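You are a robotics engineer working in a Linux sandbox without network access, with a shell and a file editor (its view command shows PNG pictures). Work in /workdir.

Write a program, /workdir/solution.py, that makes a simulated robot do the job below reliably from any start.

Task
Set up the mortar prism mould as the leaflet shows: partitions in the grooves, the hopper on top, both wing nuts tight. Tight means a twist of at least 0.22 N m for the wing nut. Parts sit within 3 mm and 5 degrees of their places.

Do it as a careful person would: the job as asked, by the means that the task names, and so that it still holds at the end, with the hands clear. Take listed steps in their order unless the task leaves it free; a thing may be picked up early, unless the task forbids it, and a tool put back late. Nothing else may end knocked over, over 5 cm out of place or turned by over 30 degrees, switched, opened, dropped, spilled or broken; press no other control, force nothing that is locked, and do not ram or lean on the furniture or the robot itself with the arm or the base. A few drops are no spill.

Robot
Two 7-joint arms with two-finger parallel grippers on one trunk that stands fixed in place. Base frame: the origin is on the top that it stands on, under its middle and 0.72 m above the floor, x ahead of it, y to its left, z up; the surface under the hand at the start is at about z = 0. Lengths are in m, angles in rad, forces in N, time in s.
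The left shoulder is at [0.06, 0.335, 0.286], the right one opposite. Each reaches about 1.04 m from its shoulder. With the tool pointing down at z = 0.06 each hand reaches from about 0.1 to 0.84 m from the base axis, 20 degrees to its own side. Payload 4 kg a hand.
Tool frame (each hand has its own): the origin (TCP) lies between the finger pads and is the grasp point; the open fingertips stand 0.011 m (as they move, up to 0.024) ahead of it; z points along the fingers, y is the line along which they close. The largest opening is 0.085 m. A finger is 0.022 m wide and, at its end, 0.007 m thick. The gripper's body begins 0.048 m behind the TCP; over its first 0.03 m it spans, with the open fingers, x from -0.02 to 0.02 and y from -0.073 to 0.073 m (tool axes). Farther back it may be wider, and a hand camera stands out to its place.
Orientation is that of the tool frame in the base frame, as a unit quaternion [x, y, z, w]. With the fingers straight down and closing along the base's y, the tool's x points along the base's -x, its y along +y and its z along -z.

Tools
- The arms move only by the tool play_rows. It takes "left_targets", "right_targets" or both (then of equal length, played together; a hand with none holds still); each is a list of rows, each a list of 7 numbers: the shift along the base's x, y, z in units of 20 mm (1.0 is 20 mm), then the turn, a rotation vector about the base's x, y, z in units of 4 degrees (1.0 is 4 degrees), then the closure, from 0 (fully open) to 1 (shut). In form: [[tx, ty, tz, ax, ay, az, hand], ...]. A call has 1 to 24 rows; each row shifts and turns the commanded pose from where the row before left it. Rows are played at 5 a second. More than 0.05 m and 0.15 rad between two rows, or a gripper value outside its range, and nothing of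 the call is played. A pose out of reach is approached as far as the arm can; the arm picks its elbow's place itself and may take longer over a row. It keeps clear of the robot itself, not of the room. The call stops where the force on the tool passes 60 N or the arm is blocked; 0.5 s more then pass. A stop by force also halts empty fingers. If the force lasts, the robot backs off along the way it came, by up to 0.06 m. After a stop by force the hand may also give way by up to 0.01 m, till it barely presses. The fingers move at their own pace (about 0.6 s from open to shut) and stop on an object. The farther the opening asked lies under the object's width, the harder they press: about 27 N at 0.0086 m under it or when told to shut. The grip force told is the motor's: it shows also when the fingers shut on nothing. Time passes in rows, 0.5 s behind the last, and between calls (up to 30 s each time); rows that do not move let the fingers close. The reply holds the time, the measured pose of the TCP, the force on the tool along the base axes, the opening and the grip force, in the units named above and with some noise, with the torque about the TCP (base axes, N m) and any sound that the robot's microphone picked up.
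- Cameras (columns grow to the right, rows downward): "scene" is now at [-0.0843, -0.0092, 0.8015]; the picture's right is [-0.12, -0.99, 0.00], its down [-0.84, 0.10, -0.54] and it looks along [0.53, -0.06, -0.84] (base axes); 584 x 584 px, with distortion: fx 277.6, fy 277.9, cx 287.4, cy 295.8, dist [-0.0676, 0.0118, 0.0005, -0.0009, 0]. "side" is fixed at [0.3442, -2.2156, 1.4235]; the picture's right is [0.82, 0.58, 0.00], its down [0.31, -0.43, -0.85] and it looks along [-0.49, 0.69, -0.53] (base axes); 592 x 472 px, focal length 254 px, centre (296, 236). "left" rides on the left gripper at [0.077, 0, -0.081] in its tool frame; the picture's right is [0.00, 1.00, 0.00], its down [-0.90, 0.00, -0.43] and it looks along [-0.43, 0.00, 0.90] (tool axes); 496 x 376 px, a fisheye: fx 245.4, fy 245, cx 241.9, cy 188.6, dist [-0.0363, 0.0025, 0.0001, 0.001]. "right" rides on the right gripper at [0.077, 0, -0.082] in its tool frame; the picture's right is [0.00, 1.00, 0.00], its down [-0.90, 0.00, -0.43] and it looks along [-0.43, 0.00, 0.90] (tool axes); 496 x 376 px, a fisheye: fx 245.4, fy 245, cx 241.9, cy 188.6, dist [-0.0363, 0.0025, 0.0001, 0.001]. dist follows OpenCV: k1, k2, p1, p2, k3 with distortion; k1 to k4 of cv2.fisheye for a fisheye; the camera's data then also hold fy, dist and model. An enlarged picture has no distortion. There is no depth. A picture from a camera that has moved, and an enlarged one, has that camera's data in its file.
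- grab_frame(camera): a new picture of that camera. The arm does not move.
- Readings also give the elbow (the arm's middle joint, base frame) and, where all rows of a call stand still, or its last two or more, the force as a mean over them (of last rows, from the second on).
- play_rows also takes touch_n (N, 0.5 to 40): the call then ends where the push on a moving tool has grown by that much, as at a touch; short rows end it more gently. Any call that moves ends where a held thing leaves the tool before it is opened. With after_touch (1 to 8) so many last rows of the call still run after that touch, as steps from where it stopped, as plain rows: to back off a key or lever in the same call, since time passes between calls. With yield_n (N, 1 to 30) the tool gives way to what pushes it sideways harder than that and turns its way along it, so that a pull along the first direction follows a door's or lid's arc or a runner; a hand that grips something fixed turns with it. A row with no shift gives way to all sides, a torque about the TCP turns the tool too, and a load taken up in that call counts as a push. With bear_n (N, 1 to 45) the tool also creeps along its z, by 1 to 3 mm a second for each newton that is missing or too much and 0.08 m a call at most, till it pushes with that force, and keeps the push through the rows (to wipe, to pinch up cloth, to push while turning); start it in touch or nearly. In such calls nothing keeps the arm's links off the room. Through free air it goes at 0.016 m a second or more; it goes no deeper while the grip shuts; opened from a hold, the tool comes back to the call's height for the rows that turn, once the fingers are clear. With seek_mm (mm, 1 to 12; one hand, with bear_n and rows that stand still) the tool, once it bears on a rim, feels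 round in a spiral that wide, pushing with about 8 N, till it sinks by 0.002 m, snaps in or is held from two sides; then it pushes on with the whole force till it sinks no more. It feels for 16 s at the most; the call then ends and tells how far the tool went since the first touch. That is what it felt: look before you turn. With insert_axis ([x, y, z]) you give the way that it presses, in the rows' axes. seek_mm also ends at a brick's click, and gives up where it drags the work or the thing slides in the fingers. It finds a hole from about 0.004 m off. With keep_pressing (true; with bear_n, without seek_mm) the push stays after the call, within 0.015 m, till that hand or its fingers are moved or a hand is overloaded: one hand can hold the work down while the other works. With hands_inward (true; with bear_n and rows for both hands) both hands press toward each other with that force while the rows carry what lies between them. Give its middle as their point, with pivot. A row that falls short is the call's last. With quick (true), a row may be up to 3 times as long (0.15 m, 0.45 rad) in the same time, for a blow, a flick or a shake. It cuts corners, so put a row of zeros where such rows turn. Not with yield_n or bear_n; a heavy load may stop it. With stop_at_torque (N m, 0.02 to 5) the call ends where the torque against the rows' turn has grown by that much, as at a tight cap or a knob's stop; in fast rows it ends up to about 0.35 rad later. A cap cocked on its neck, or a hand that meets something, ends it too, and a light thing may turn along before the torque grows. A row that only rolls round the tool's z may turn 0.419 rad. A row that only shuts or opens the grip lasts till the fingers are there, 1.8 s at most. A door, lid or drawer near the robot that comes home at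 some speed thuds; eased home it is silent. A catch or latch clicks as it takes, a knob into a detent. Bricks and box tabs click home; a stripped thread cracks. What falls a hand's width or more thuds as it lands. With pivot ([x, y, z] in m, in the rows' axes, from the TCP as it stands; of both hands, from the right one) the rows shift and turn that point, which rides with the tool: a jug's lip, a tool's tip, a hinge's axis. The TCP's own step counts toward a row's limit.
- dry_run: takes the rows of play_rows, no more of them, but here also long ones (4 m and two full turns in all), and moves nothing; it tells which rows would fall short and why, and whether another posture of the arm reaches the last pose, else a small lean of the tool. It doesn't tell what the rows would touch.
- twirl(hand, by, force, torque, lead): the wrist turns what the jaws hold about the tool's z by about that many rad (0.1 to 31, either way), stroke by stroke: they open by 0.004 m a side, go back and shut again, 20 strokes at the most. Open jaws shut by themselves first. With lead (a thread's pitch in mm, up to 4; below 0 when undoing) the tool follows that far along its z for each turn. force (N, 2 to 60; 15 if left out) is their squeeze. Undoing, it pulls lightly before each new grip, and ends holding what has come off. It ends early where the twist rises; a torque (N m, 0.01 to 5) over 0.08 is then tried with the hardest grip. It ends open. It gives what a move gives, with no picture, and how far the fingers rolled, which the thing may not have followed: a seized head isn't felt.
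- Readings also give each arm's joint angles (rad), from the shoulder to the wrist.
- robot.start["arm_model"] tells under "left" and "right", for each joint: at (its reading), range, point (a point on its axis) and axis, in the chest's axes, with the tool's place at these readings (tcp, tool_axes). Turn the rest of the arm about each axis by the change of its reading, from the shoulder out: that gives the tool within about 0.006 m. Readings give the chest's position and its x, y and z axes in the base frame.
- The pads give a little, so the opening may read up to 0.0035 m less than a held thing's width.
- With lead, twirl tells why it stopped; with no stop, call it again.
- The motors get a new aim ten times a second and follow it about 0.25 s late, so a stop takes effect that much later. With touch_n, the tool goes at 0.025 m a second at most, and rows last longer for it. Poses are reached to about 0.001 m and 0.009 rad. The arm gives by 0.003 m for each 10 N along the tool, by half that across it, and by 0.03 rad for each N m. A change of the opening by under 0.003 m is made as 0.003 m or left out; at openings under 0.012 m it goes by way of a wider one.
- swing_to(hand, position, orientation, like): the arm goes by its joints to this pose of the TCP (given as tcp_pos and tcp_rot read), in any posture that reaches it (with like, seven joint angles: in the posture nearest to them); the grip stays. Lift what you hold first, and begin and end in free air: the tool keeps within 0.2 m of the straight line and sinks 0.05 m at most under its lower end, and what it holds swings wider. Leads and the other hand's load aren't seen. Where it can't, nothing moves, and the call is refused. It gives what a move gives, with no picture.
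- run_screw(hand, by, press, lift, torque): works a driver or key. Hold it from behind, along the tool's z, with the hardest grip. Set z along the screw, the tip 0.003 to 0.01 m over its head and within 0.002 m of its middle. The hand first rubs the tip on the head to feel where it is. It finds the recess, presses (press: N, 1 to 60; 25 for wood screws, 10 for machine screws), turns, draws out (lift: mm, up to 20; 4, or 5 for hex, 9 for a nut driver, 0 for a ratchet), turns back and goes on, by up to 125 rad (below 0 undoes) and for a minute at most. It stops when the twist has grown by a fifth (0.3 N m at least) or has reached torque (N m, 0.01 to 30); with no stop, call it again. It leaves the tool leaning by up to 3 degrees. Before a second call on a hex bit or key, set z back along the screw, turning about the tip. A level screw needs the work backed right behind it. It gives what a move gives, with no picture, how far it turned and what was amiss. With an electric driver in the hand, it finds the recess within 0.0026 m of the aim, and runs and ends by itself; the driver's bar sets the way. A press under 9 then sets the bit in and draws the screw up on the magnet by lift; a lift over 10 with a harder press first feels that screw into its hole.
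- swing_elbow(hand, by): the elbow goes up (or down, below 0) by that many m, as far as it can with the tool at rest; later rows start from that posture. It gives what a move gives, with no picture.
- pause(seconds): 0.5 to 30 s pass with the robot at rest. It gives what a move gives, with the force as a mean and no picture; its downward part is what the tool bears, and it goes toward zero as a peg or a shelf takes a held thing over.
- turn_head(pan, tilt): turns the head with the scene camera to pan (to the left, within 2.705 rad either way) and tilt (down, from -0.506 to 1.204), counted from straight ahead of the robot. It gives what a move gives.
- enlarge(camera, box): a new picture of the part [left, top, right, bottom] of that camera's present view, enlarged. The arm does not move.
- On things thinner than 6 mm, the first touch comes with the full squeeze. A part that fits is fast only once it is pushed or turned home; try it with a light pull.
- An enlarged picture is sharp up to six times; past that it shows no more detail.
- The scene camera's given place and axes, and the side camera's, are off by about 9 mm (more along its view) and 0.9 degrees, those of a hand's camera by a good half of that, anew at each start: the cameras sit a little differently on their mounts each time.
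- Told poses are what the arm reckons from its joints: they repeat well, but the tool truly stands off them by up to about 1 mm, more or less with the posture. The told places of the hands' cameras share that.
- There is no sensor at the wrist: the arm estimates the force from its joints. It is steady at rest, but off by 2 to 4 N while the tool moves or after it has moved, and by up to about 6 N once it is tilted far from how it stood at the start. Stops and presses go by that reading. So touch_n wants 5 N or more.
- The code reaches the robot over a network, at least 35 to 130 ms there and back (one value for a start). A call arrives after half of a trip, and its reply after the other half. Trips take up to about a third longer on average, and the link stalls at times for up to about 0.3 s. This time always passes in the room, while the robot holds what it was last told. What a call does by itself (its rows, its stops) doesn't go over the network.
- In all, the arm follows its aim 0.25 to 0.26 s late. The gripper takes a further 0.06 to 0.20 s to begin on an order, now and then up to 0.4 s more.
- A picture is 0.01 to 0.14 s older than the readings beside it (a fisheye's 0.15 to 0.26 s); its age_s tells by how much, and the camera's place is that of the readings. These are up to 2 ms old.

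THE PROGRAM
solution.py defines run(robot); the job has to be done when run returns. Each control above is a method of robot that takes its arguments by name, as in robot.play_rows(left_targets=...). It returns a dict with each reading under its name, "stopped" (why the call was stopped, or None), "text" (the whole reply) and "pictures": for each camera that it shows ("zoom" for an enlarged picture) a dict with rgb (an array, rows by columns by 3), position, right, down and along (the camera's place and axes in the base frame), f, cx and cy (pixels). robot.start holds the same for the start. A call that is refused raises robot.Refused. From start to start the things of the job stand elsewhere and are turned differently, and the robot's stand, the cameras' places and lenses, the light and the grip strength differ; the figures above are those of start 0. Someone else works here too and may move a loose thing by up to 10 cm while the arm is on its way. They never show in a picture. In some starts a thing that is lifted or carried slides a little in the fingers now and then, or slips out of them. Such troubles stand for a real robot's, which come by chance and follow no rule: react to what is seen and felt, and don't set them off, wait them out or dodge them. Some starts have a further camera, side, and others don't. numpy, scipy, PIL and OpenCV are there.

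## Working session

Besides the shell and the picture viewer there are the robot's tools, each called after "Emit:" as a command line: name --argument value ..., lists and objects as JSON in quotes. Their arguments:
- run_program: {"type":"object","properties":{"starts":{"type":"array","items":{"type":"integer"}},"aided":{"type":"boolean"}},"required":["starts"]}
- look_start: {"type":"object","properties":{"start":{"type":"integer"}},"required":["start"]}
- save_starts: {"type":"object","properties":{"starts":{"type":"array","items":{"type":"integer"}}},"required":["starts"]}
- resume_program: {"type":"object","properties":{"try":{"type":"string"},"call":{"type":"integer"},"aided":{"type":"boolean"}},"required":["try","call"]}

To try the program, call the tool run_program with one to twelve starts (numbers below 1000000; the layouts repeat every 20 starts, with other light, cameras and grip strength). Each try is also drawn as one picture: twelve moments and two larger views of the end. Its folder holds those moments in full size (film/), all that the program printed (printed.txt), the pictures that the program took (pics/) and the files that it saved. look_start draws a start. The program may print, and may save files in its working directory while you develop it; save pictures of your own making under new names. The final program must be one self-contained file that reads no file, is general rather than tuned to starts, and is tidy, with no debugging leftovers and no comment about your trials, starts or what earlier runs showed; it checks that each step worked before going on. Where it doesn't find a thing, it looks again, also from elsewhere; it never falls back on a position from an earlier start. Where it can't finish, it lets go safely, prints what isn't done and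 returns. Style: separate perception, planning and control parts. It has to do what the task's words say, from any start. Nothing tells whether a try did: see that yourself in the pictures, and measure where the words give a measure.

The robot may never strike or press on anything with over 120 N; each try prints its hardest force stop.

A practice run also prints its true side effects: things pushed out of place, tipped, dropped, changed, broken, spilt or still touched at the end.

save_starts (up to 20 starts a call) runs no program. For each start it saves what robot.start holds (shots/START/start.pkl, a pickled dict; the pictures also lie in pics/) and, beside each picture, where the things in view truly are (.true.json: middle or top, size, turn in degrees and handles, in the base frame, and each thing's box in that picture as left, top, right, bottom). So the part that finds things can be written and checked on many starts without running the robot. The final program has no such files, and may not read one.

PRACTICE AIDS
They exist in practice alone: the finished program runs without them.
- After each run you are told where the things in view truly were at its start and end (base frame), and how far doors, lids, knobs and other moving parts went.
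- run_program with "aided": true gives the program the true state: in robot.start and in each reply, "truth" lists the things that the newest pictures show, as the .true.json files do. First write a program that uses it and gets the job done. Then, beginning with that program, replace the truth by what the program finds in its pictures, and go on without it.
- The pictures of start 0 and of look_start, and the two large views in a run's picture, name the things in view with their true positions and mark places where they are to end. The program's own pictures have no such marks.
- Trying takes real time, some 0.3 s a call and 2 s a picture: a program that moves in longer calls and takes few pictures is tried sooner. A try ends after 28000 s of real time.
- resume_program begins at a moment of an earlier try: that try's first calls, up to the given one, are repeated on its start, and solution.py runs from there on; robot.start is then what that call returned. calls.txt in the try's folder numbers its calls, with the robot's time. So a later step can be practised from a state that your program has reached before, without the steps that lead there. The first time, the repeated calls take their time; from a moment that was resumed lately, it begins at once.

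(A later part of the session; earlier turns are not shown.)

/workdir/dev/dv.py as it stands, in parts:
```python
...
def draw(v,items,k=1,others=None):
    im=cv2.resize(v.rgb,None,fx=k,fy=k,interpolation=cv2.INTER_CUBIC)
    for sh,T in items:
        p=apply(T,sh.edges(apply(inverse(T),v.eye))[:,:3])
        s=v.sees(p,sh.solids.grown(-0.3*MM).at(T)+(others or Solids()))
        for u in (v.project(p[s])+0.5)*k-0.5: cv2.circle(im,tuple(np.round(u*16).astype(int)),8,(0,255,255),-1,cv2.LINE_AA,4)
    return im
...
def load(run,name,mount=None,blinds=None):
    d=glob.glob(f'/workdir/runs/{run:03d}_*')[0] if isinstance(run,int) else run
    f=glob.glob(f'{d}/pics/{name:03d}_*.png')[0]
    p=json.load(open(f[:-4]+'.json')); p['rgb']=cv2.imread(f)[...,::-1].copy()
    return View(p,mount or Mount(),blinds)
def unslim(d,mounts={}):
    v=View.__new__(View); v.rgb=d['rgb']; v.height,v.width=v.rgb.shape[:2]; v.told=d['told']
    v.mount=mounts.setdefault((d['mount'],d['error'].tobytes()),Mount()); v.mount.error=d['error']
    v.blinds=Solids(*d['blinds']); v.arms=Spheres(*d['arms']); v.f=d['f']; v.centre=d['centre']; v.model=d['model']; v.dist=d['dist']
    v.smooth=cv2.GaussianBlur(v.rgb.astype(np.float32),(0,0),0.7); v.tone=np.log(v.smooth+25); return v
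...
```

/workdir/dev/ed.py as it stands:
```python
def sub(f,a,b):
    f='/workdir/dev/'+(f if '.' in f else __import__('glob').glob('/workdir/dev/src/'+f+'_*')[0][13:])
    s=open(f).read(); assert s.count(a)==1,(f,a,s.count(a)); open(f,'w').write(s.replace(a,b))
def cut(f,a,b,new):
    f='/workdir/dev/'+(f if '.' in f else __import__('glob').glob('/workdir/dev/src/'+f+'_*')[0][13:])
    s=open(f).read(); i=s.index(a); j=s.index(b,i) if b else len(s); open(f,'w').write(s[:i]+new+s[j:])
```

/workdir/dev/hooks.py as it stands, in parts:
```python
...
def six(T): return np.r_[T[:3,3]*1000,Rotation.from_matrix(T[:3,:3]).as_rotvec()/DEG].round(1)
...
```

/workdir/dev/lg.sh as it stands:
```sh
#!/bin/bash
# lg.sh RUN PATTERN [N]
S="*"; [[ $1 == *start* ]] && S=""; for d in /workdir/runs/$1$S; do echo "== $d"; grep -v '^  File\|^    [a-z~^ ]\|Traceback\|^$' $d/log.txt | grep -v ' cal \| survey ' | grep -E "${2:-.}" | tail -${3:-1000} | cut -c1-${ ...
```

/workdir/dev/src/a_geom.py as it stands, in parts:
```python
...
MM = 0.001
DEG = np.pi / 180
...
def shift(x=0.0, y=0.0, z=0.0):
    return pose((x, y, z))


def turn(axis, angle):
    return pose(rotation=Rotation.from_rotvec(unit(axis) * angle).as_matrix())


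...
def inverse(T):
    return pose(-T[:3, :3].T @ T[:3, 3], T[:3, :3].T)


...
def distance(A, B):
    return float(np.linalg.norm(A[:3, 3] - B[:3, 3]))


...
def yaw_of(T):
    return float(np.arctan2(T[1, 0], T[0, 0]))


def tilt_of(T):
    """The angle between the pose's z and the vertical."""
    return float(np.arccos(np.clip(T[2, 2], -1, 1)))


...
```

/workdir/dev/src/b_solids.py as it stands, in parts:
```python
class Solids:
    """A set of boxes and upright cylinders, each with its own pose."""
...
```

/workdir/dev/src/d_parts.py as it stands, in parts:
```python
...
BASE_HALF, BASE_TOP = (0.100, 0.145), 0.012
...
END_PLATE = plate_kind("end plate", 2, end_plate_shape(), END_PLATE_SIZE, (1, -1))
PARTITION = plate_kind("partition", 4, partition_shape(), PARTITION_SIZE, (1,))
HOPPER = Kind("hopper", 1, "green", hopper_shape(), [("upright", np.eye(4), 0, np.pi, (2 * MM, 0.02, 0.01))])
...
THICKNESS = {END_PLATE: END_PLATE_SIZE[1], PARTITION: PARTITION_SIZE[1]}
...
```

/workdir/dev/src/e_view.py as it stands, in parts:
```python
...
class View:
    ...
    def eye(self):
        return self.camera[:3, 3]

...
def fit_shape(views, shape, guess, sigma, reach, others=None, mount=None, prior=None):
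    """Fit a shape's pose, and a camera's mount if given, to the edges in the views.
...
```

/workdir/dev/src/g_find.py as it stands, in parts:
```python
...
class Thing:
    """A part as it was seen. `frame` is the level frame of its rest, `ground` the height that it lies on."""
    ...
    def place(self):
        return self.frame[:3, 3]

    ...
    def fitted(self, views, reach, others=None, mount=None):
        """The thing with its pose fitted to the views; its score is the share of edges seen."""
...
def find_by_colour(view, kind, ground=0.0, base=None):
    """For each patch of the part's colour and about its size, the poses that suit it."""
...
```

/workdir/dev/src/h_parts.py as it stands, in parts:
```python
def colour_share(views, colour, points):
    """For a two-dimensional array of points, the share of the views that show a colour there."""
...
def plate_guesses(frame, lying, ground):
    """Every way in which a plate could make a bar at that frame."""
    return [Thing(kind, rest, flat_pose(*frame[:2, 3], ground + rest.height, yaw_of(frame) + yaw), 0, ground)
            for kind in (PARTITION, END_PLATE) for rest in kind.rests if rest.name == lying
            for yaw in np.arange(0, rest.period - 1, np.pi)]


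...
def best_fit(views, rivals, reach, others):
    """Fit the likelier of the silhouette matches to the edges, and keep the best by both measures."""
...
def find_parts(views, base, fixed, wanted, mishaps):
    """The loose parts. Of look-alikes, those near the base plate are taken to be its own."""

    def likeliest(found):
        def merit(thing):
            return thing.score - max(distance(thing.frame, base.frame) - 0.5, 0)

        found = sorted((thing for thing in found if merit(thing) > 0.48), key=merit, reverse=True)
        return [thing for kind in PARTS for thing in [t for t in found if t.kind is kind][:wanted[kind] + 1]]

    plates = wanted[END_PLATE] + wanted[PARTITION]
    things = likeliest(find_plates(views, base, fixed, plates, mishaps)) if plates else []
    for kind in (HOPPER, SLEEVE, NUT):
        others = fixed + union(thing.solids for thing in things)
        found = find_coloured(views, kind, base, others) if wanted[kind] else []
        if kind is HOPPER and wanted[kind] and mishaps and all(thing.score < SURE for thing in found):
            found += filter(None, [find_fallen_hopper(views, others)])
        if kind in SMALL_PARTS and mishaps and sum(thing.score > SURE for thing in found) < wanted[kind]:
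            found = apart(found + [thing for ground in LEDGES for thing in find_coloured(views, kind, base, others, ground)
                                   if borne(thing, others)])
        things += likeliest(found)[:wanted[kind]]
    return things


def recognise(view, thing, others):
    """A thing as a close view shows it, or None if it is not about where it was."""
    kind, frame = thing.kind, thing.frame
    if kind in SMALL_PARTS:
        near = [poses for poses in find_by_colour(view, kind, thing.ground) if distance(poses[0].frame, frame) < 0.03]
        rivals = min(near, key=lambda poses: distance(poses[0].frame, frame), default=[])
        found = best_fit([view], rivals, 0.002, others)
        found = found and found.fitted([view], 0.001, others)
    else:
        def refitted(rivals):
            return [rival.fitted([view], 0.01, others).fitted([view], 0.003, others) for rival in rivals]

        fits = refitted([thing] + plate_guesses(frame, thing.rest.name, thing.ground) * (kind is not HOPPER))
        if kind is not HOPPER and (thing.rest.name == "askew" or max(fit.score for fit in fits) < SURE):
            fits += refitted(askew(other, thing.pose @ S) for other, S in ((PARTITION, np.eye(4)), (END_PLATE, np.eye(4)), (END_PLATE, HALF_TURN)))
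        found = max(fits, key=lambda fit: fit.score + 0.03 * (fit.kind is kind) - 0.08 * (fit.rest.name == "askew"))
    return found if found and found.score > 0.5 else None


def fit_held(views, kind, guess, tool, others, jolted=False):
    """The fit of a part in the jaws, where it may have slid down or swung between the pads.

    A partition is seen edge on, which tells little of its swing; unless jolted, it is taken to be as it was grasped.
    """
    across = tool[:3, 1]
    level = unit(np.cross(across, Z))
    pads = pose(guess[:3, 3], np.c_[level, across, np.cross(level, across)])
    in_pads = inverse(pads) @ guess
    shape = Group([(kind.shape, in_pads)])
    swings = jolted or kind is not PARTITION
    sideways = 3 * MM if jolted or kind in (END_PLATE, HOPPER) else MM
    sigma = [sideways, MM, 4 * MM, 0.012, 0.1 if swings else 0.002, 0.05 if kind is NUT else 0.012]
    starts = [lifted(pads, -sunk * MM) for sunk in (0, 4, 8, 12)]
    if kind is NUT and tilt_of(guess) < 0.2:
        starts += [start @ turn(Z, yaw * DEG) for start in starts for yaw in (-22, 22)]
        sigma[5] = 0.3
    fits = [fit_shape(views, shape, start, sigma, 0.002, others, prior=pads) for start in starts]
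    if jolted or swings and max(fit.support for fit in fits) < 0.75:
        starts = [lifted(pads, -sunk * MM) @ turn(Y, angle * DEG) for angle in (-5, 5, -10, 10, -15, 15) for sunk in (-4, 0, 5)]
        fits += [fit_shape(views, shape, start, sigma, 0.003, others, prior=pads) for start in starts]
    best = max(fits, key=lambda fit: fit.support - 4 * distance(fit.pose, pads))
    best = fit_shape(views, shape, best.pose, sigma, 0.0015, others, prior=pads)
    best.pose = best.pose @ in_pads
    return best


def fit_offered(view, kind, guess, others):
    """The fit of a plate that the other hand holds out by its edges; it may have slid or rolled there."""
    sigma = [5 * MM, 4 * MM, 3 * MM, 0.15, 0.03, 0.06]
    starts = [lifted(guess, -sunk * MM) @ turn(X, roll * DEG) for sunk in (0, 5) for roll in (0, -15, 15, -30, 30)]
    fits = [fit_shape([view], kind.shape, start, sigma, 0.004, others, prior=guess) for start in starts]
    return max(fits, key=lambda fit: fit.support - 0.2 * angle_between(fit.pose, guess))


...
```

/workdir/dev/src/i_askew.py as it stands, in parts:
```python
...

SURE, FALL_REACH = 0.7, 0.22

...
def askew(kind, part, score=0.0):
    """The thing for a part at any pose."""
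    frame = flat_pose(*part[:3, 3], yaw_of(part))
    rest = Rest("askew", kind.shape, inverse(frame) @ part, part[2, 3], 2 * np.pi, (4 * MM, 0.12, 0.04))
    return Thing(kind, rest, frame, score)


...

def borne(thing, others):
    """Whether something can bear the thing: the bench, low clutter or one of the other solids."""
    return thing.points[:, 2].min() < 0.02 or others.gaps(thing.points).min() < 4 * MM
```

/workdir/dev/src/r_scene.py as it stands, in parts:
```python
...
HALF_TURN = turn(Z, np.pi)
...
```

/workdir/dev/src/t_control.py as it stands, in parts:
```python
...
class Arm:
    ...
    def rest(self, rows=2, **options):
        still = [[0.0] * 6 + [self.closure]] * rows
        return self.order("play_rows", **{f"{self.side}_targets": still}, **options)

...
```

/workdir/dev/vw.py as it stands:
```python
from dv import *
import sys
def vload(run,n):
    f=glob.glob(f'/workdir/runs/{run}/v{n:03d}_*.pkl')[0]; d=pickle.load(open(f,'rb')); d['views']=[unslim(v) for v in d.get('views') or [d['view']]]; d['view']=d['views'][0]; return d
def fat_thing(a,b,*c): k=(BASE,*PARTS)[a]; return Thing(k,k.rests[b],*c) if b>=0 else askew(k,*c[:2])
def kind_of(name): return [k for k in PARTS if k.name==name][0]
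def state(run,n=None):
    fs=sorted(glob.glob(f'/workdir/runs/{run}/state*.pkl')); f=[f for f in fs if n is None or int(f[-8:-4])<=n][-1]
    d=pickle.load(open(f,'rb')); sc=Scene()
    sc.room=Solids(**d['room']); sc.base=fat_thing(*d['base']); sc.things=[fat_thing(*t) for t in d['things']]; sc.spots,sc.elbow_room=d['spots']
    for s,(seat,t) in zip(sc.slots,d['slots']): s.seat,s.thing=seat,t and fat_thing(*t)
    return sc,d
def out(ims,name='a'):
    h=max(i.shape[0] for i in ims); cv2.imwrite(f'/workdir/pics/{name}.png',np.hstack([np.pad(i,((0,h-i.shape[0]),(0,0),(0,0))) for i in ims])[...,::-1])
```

```bash
cd /workdir/dev; for s in 10 11; do ./lg.sh 054_start$s 'see sleeve|close on'; done; ./lg.sh 054_start6 'see wing|close on' | head -4;  sed -n '446,456p' ../runs/054_start10/calls.txt; grep -h ' see ' ../runs/0[45]*/log.txt | awk -F'was' '{print $0}' | python3 -c "
import sys,re
for l in sys.stdin:
    m=re.search(r'was \[(.*)\]',l)
    if m:
        v=list(map(float,m.group(1).split()))
        if max(abs(v[0]),abs(v[1]))>12: print(l[:140].rstrip())
    elif 'None' in l: print(l[:140].rstrip())
" | head -30
```

```text
== /workdir/runs/054_start10
 447 p105 692s  see sleeve upright (0.4976 0.1112 0.0130) 0 s0.94 was [-1.1 -0.6 -0.   0.   0.  -0. ]
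 455 p105 703s SETBACK Lost('the jaws did not close on the sleeve as planned')
 513 p122 794s  see sleeve upright (0.4681 0.0253 0.0130) 0 s0.90 was [-0.2 -0.6  0.2 -0.   0.   0. ]
 540 p126 830s  see sleeve upright (0.5033 0.0159 0.0130) -0 s0.98 was [-2.  -0.8 -0.1  0.  -0.1 -0. ]
== /workdir/runs/054_start11
 689 p131 1339s  see sleeve upright (0.4777 0.1890 0.0130) -0 s0.91 was [-0.4 -1.   0.   0.   0.   0. ]
 697 p131 1350s SETBACK Lost('the jaws did not close on the sleeve as planned')
 759 p148 1445s  see sleeve upright (0.1886 0.2015 0.0129) 0 s0.97 was [ 2.  -0.7  0.2  0.1 -0.   0. ]
 785 p152 1476s  see sleeve upright (0.5194 0.2549 0.0130) -0 s0.92 was [-0.8 -2.1 -0.  -0.   0.  -0. ]
== /workdir/runs/054_start6
 497 p94 876s  see wing nut lying (0.4503 0.0681 0.0138) -60 s0.80 was [-1.6  1.5 -0.1 -0.2 -7.8 -2.1]
 505 p94 888s SETBACK Lost('the jaws did not close on the wing nut as planned')
 569 p111 1016s  see wing nut lying (0.4525 0.0651 0.0139) -61 s0.75 was [  2.6   1.4   0.7  -0.2 -10.4  -0. ]
446 692.3 s play_rows
447 692.4 s enlarge
448 693.9 s play_rows
449 694.6 s play_rows
450 697.6 s play_rows
451 698.5 s play_rows
452 699.7 s play_rows
453 700.9 s play_rows
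454 702.1 s play_rows
455 703.1 s play_rows
456 708.4 s play_rows
 136 p24 220s  see None was sleeve upright (0.4624 -0.0871 0.0128) -0 s0.87
 169 p25 949s  see end plate upright (0.3168 -0.0919 0.0373) -179 s0.75 was [15.3  0.6  5.3 -0.5 -0.1  1.3]
 173 p26 953s  see end plate upright (0.2992 -0.0919 0.0319) -179 s0.99 was [17.6 -0.3 -5.4  0.7  0.  -0. ]
 654 p145 1056s  see None was wing nut lying (0.4632 -0.2694 0.0087) -120 s0.76
 691 p136 1275s  see wing nut lying (0.3511 -0.2923 0.0089) -163 s0.87 was [  2.1 -19.7  -1.1   1.7  -6.7  28.7]
 695 p137 1280s  see None was wing nut lying (0.3511 -0.2923 0.0089) -163 s0.87
 807 p170 1529s  see None was wing nut upright (0.3710 -0.2748 0.0101) 9 s0.58
 866 p187 1677s  see None was wing nut on its wings (0.3637 -0.2729 0.0141) 29 s0.53
```

```bash
cd /workdir/dev; sed -n '142,152p' ../runs/054_start0/calls.txt; sed -n '246,252p' ../runs/054_start11/calls.txt; ./lg.sh 054_start0 . | sed -n '/ 143 p21/,/ 169 p25/p'; export OMP_NUM_THREADS=1; python3 - <<'E'
from vw import *
f=open('/workdir/runs/054_start0/trails.pkl','rb'); T=[]
while True:
    try: T.append(pickle.load(f))
    except EOFError: break
for i,(side,q,p,ps) in enumerate(T):
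    if side=='left' and abs(p[1,3]-0.274)<0.01 and p[2,3]<0.12 and (i>0): last=i
idx=[i for i,(side,q,p,ps) in enumerate(T) if side=='left' and abs(p[1,3]-0.274)<0.01 and p[2,3]<0.12 and i<140]
for i in idx[:6]+idx[-8:]: print(i,six(T[i][2]),six(T[i][3][-1]))
E
```

```text
142 867.1 s play_rows
143 867.9 s play_rows
144 870.6 s play_rows
145 871.6 s play_rows
146 875.0 s play_rows
147 876.4 s play_rows
148 877.8 s play_rows
149 879.3 s play_rows
150 880.4 s play_rows
151 880.5 s enlarge
152 883.9 s play_rows
246 657.2 s play_rows
247 661.4 s play_rows
248 662.8 s play_rows
249 666.2 s play_rows
250 667.2 s play_rows
251 668.8 s play_rows
252 669.9 s play_rows
 143 p21 868s    pull 43.8 [-0.6  0.6 -4.8] 15.5
 147 p21 876s   grasp w=0.0140 25.6
 151 p22 880s   held [ 1.8 -0.1  1.8  1.3 11.1 -1. ] 0.52 337
 153 p22 898s   swing left [ 0.3379 -0.0916  0.2   ] [ 1.2  0.7  0.6  1.3 -0.5  1.4  2.5]
 156 p23 900s   held [-2.1 -0.2  0.1  0.1 -7.9  0.2] 0.6 338
 158 p23 905s   down [ 333.7  -92.2   56.6    1.4 -176.8   -1.8] [ 0.4  0.1 -3.9] 0.014
 162 p24 909s      truth [([0.3, -0.092, 0.032], 91.0, 0)] [ 0.3321 -0.0913  0.032 ]
 162 p24 909s ----
 163 p24 943s   swing left [0.3819 0.3089 0.28  ] [ 1.   0.1  1.   1.9 -0.1  1.2  0.1]
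 169 p25 949s  see end plate upright (0.3168 -0.0919 0.0373) -179 s0.75 was [15.3  0.6  5.3 -0.5 -0.1  1.3]
25 [ 450.5   273.6   101.1  -171.11   -0.9    53.21] [448.67 275.39 102.79 171.17   0.34 -54.07]
26 [448.7  274.6  101.8  171.59   0.36 -54.38] [415.93 274.85  56.13 171.17   0.34 -54.07]
27 [415.7  275.2   56.5  171.1    0.18 -54.4 ] [411.34 274.78  49.59 171.17   0.34 -54.07]
28 [411.4  273.6   49.6  171.11   1.08 -53.21] [411.34 274.78  69.59 171.17   0.34 -54.07]
29 [411.4  273.5   50.1  171.33   1.26 -53.28] [411.34 274.78  49.59 171.17   0.34 -54.07]
30 [411.5  273.5   49.9  171.     0.9  -53.95] [418.39 273.67  59.73 171.     0.9  -53.95]
58 [471.4  275.    80.3   -0.54 179.88  -0.9 ] [471.13 275.36  83.35  -0.54 179.88  -0.9 ]
59 [ 471.6   276.     83.7     0.72 -179.77    0.9 ] [ 471.4   276.03   86.55    0.72 -179.77    0.9 ]
60 [ 471.5   275.9    86.2     0.54 -179.77    0.72] [ 471.23  276.03   89.55    0.54 -179.77    0.72]
61 [ 471.    275.8    90.2     0.54 -179.77    0.72] [ 471.    275.8    20.2     0.54 -179.77    0.72]
62 [ 471.2   275.5    58.5     0.9  -179.77    0.54] [403.01 274.56  51.49  -0.56 180.     0.  ]
63 [417.6  274.8   53.6   -0.72 179.65  -0.36] [417.6  274.8   73.6   -0.72 179.65  -0.36]
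64 [417.   274.4   73.2   -0.18 179.77  -0.54] [417.6  274.8  118.6   -0.72 179.65  -0.36]
65 [417.6  275.7  119.    -1.08 179.65  -0.36] [417.6  275.7  200.    -1.08 179.65  -0.36]
```

```bash
cd /workdir/dev; export OMP_NUM_THREADS=1; python3 - <<'E'
from vw import *
ims=[]
for s in (1,3,6,10,15,18):
    f=sorted(glob.glob(f'/workdir/runs/054_start{s}/survey*.pkl'))[-1]; d=pickle.load(open(f,'rb')); vs=[unslim(v) for v in d['views']]
    b=d['base'][:3,3]; xs=np.arange(0.1,0.6,0.002); ys=b[1]+np.arange(-0.3,0.55,0.002)
    cells=np.stack(np.broadcast_arrays(xs[:,None],ys[None],0.0),2)
    ims.append(np.dstack([colour_share(vs,c,cells) for c in ('bench','gold','steel')])*255)
out([np.vstack(ims[:2]).astype(np.uint8),np.vstack(ims[2:4]).astype(np.uint8),np.vstack(ims[4:]).astype(np.uint8)])
E
```

```text
(no output)
```

View /workdir/pics/a.png

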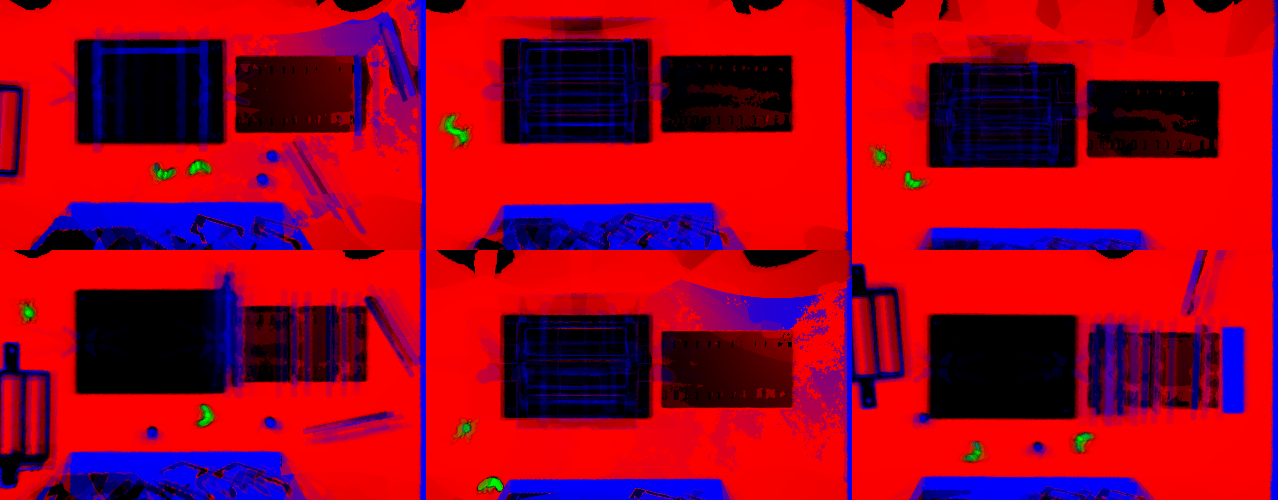

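```bash
cd /workdir/dev; cat ed.py; grep -n "def fit_shape" -A62 src/e_view.py
```

```text
def sub(f,a,b):
    f='/workdir/dev/'+(f if '.' in f else __import__('glob').glob('/workdir/dev/src/'+f+'_*')[0][13:])
    s=open(f).read(); assert s.count(a)==1,(f,a,s.count(a)); open(f,'w').write(s.replace(a,b))
def cut(f,a,b,new):
    f='/workdir/dev/'+(f if '.' in f else __import__('glob').glob('/workdir/dev/src/'+f+'_*')[0][13:])
    s=open(f).read(); i=s.index(a); j=s.index(b,i) if b else len(s); open(f,'w').write(s[:i]+new+s[j:])
165:def fit_shape(views, shape, guess, sigma, reach, others=None, mount=None, prior=None):
166-    """Fit a shape's pose, and a camera's mount if given, to the edges in the views.
167-
168-    The pose may leave `prior` (the guess by default) by about `sigma`: three shifts and three
169-    turns in its own frame. Edges are sought as far as `reach` from their guessed places. Bevels
170-    and glare make a thing look a little thinner or thicker, so that swell is fitted too.
171-    """
172-    others = Solids() if others is None else others
173-    prior = guess if prior is None else prior
174-    sigma = np.array([*sigma, *([5 * MM] * 3 + [0.7 * DEG] * 3 if mount else []), 0.3 * MM])
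175-    poses = [inverse(prior) @ guess] + ([mount.error] if mount else [])
176-    x = np.concatenate([np.r_[T[:3, 3], Rotation.from_matrix(T[:3, :3]).as_rotvec()] for T in poses] + [[0.0]])
177-
178-    def shifts(profiles, x):
179-        T = prior @ small_motion(x)
180-        error = small_motion(x[6:]) if mount else None
181-        return np.concatenate([p.shifts(T, x[-1], p.view.told @ error if p.view.mount is mount else None)
182-                               for p in profiles])
183-
184-    for window in (reach, max(reach / 2.5, 0.6 * MM), 0.5 * MM):
185-        profiles = [EdgeProfiles(v, shape, prior @ small_motion(x), window, others) for v in views]
186-        profiles = [p for p in profiles if p.count]
187-        if not profiles:
188-            return Fit(guess)
189-        now = shifts(profiles, x)
190-        J = np.stack([(shifts(profiles, x + step) - now) / 1e-5 for step in 1e-5 * np.eye(len(x))], axis=1)
191-        offsets, peaks, scale, weights = (np.concatenate([getattr(p, name) for p in profiles])
192-                                          for name in ("offsets", "peaks", "scale", "weights"))
193-        offsets = offsets - now[:, None]
194-        noise = np.hypot(0.5, 0.15 * MM * scale)
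195-        change = np.zeros(len(x))
196-        for width in np.geomspace(0.7 * window, 0.25 * window, 8):
197-            spread = np.hypot(noise, width * scale)
198-            likely = peaks * np.exp(-0.5 * ((offsets - (J @ change)[:, None]) / spread[:, None]) ** 2)
199-            total = likely.sum(1)
200-            target = (likely * offsets).sum(1) / np.maximum(total, 1e-9)
201-            trust = weights * total / (total + 0.15) / spread ** 2 / 4
202-            normal = (J.T * trust) @ J + np.diag(sigma ** -2.0)
203-            change = np.linalg.solve(normal, J.T @ (trust * target) - x / sigma ** 2)
204-        x = x + change
205-        if mount:
206-            mount.error = small_motion(x[6:])
207-    close = np.abs(offsets - (J @ change)[:, None]) < 2.2 * noise[:, None]
208-    support = np.average(np.minimum((peaks * close).max(1) / 0.4, 1), weights=weights)
209-    return Fit(prior @ small_motion(x), float(support), len(weights), np.sqrt(np.diag(np.linalg.inv(normal)))[:6])
```

```bash
cd /workdir/dev; export OMP_NUM_THREADS=1; python3 - <<'E'
from ed import *
# held plates that sit off-centre
cut('h',"    best = max(fits, key=lambda fit: fit.support - 4 * distance(fit.pose, pads))","def fit_offered",'''    if kind in THICKNESS and max(fit.support for fit in fits) < (0.8 if jolted else 0.6):
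        starts = [pads @ turn(Y, np.sign(slid) * angle * DEG) @ shift(slid * MM)
                  for slid in (*range(-50, 0, 10), *range(10, 51, 10)) for angle in (0, 6, 12, 18)]
        fits += [fit_shape(views, shape, start, [5 * MM, MM, 4 * MM, 0.012, 0.1, 0.012], 0.005, others) for start in starts]
    best = max(fits, key=lambda fit: fit.support - 4 * distance(fit.pose, pads))
    best = fit_shape(views, shape, best.pose, sigma, 0.0015, others, prior=pads if distance(best.pose, pads) < 0.014 else None)
    best.pose = best.pose @ in_pads
    return best


''')
cut('h',"def recognise(view","def fit_held",'''def recognise_plate(view, thing, others):
    """A plate as a close view shows it. It may be of the other kind, lean, or have been pushed along."""
    def best_of(rivals):
        fits = [rival.fitted([view], 0.01, others).fitted([view], 0.003, others) for rival in rivals]
        return max(fits, key=lambda fit: fit.score + 0.03 * (fit.kind is thing.kind) - 0.08 * (fit.rest.name == "askew"))

    def in_any_way(plate):
        turns = (PARTITION, np.eye(4)), (END_PLATE, np.eye(4)), (END_PLATE, HALF_TURN)
        found = best_of([plate] + plate_guesses(plate.frame, plate.rest.name, plate.ground))
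        if found.score < CERTAIN or found.rest.name == "askew":
            found = best_of([found] + [askew(kind, found.pose @ S @ turn(X, lean * DEG)) for kind, S in turns for lean in (0, -15, 15)])
        return found

    found = in_any_way(thing)
    if found.score < CERTAIN:
        pushed = best_of(Thing(thing.kind, thing.rest, thing.frame @ shift(along * MM), 0, thing.ground) for along in range(-60, 61, 12))
        found = max(found, in_any_way(pushed), key=lambda fit: fit.score - distance(fit.frame, thing.frame))
    return found


def recognise(view, thing, others):
    """A thing as a close view shows it, or None if it is not about where it was."""
    kind, frame = thing.kind, thing.frame
    if kind in THICKNESS:
        found = recognise_plate(view, thing, others)
    elif kind is HOPPER:
        found = thing.fitted([view], 0.01, others).fitted([view], 0.003, others)
    else:
        near = [poses for poses in find_by_colour(view, kind, thing.ground) if distance(poses[0].frame, frame) < 0.03]
        rivals = min(near, key=lambda poses: distance(poses[0].frame, frame), default=[])
        found = best_fit([view], rivals, 0.002, others)
        found = found and found.fitted([view], 0.001, others)
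    return found if found and found.score > 0.5 else None


''')
sub('i',"SURE, FALL_REACH = 0.7, 0.22","SURE, CERTAIN, FALL_REACH = 0.7, 0.83, 0.22")
sub('h',"                                   if borne(thing, others)])","                                   if borne(thing, others) and not on_bare_bench(views, thing)])")
sub('i','''def borne(thing, others):''','''def on_bare_bench(views, thing):
    """Whether the bench top shows round a small part, at the height of its underside."""
    ring = [turn(Z, angle)[:3, 0] * 0.03 + (*thing.place[:2], thing.ground) for angle in np.arange(24) * np.pi / 12]
    return thing.ground < BASE_TOP and colour_share(views, "bench", np.array([ring])).mean() > 0.3


def borne(thing, others):''')
E
cat > t15.py <<'E'
from vw import *
def say(*a): pass
import dv; dv.say=say
def th(t): return t and '%s %s (%.4f %.4f %.4f) %.0f s%.2f tilt %.0f'%(t.kind.name,t.rest.name,*t.place,yaw_of(t.frame)/DEG,t.score,min(tilt_of(t.pose),np.pi-tilt_of(t.pose))/DEG)
def see(run,n):
    d=pickle.load(open(f'/workdir/runs/{run}/v{n:03d}_see.pkl','rb')); v=unslim(d['views'][0]); t0=time.time(); r=recognise(v,fat_thing(*d['thing']),Solids(**d['others'])); print(run,n,th(r),'%.1fs'%(time.time()-t0)); return v,r
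def held(run,n,j):
    d=vload(run,n); t0=time.time(); r=fit_held(d['views'],kind_of(d['kind']),d['guess'],d['tool'],Solids(**d['others']),j); print(run,n,six(inverse(d['guess'])@r.pose),round(r.support,2),'%.1fs'%(time.time()-t0))
if __name__=='__main__':
  for n in (25,26,35,107,124): see('054_start0',n)
  for n in (47,48,51): see('054_start11',n)
  for n in (41,109): see('054_start3',n)
  held('054_start0',22,True); held('054_start0',23,False)
  for n in (44,45,49,52): held('054_start11',n,n==44)
E
python3 t15.py
```

```text
054_start0 25 end plate upright (0.2986 -0.0919 0.0317) -179 s0.99 tilt 0 0.8s
054_start0 26 end plate upright (0.2992 -0.0919 0.0319) -179 s0.99 tilt 0 0.2s
054_start0 35 partition upright (0.3376 0.3185 0.0243) -1 s0.87 tilt 0 0.3s
054_start0 107 partition upright (0.3361 0.3022 0.0251) -1 s0.79 tilt 1 3.3s
054_start0 124 partition upright (0.3357 0.3077 0.0237) -1 s0.96 tilt 3 0.3s
054_start11 47 end plate upright (0.3714 0.1089 0.0325) 1 s1.00 tilt 0 1.7s
054_start11 48 end plate askew (0.3718 0.1071 0.0325) 1 s0.95 tilt 6 2.0s
054_start11 51 end plate upright (0.3633 0.1064 0.0313) 1 s1.00 tilt 0 1.8s
054_start3 41 end plate askew (0.2830 0.0722 0.0235) 0 s0.90 tilt 16 0.8s
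054_start3 109 end plate askew (0.2835 0.0721 0.0239) 0 s0.96 tilt 17 0.8s
054_start0 22 [ 1.79 -0.14  1.83  1.28 11.06 -1.01] 0.52 1.7s
054_start0 23 [ 30.01  -0.59 -18.31  -1.9   20.62   0.55] 0.98 1.9s
054_start11 44 [  2.04  -0.65   1.05  -0.14 -13.85   0.46] 0.64 1.6s
054_start11 45 [-3.59 -0.28 -1.54 -0.11  6.39 -0.18] 0.65 0.6s
054_start11 49 [-28.99  -0.71   3.4    0.19   1.11   0.12] 0.83 1.7s
054_start11 52 [ 3.03  1.29  4.58 -0.05 11.02 -0.59] 0.66 0.6s
```

```bash
cd /workdir/dev; export OMP_NUM_THREADS=1; python3 - <<'E'
from ed import *
sub('h',"< (0.8 if jolted else 0.6):","< (0.6 if kind is PARTITION else 0.8):")
sub('h',"for angle in (0, 6, 12, 18)]","for angle in range(0, 31, 6)]")
E
python3 - <<'E'
from t15 import *
ims=[]
for run,n,j in (('054_start0',22,True),('054_start11',44,True),('054_start11',45,False),('054_start11',52,False)):
    d=vload(run,n); t0=time.time(); r=fit_held(d['views'],kind_of(d['kind']),d['guess'],d['tool'],Solids(**d['others']),j); print(run,n,six(inverse(d['guess'])@r.pose),round(r.support,2),'%.1fs'%(time.time()-t0))
    ims.append(cv2.resize(draw(d['view'],[(END_PLATE.shape,r.pose)]),(400,400)))
out(ims)
E
```

```text
054_start0 22 [ 25.96  -0.57 -22.7   -0.36  37.21  -0.18] 0.98 1.6s
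054_start11 44 [-47.09  -0.84 -26.26  -0.15 -31.38  -0.54] 0.82 1.4s
054_start11 45 [  0.26   0.2   -4.93  -0.34 -28.     0.44] 0.95 1.6s
054_start11 52 [ 45.55   0.31 -16.68  -0.2   28.3   -0.31] 0.98 1.9s
```

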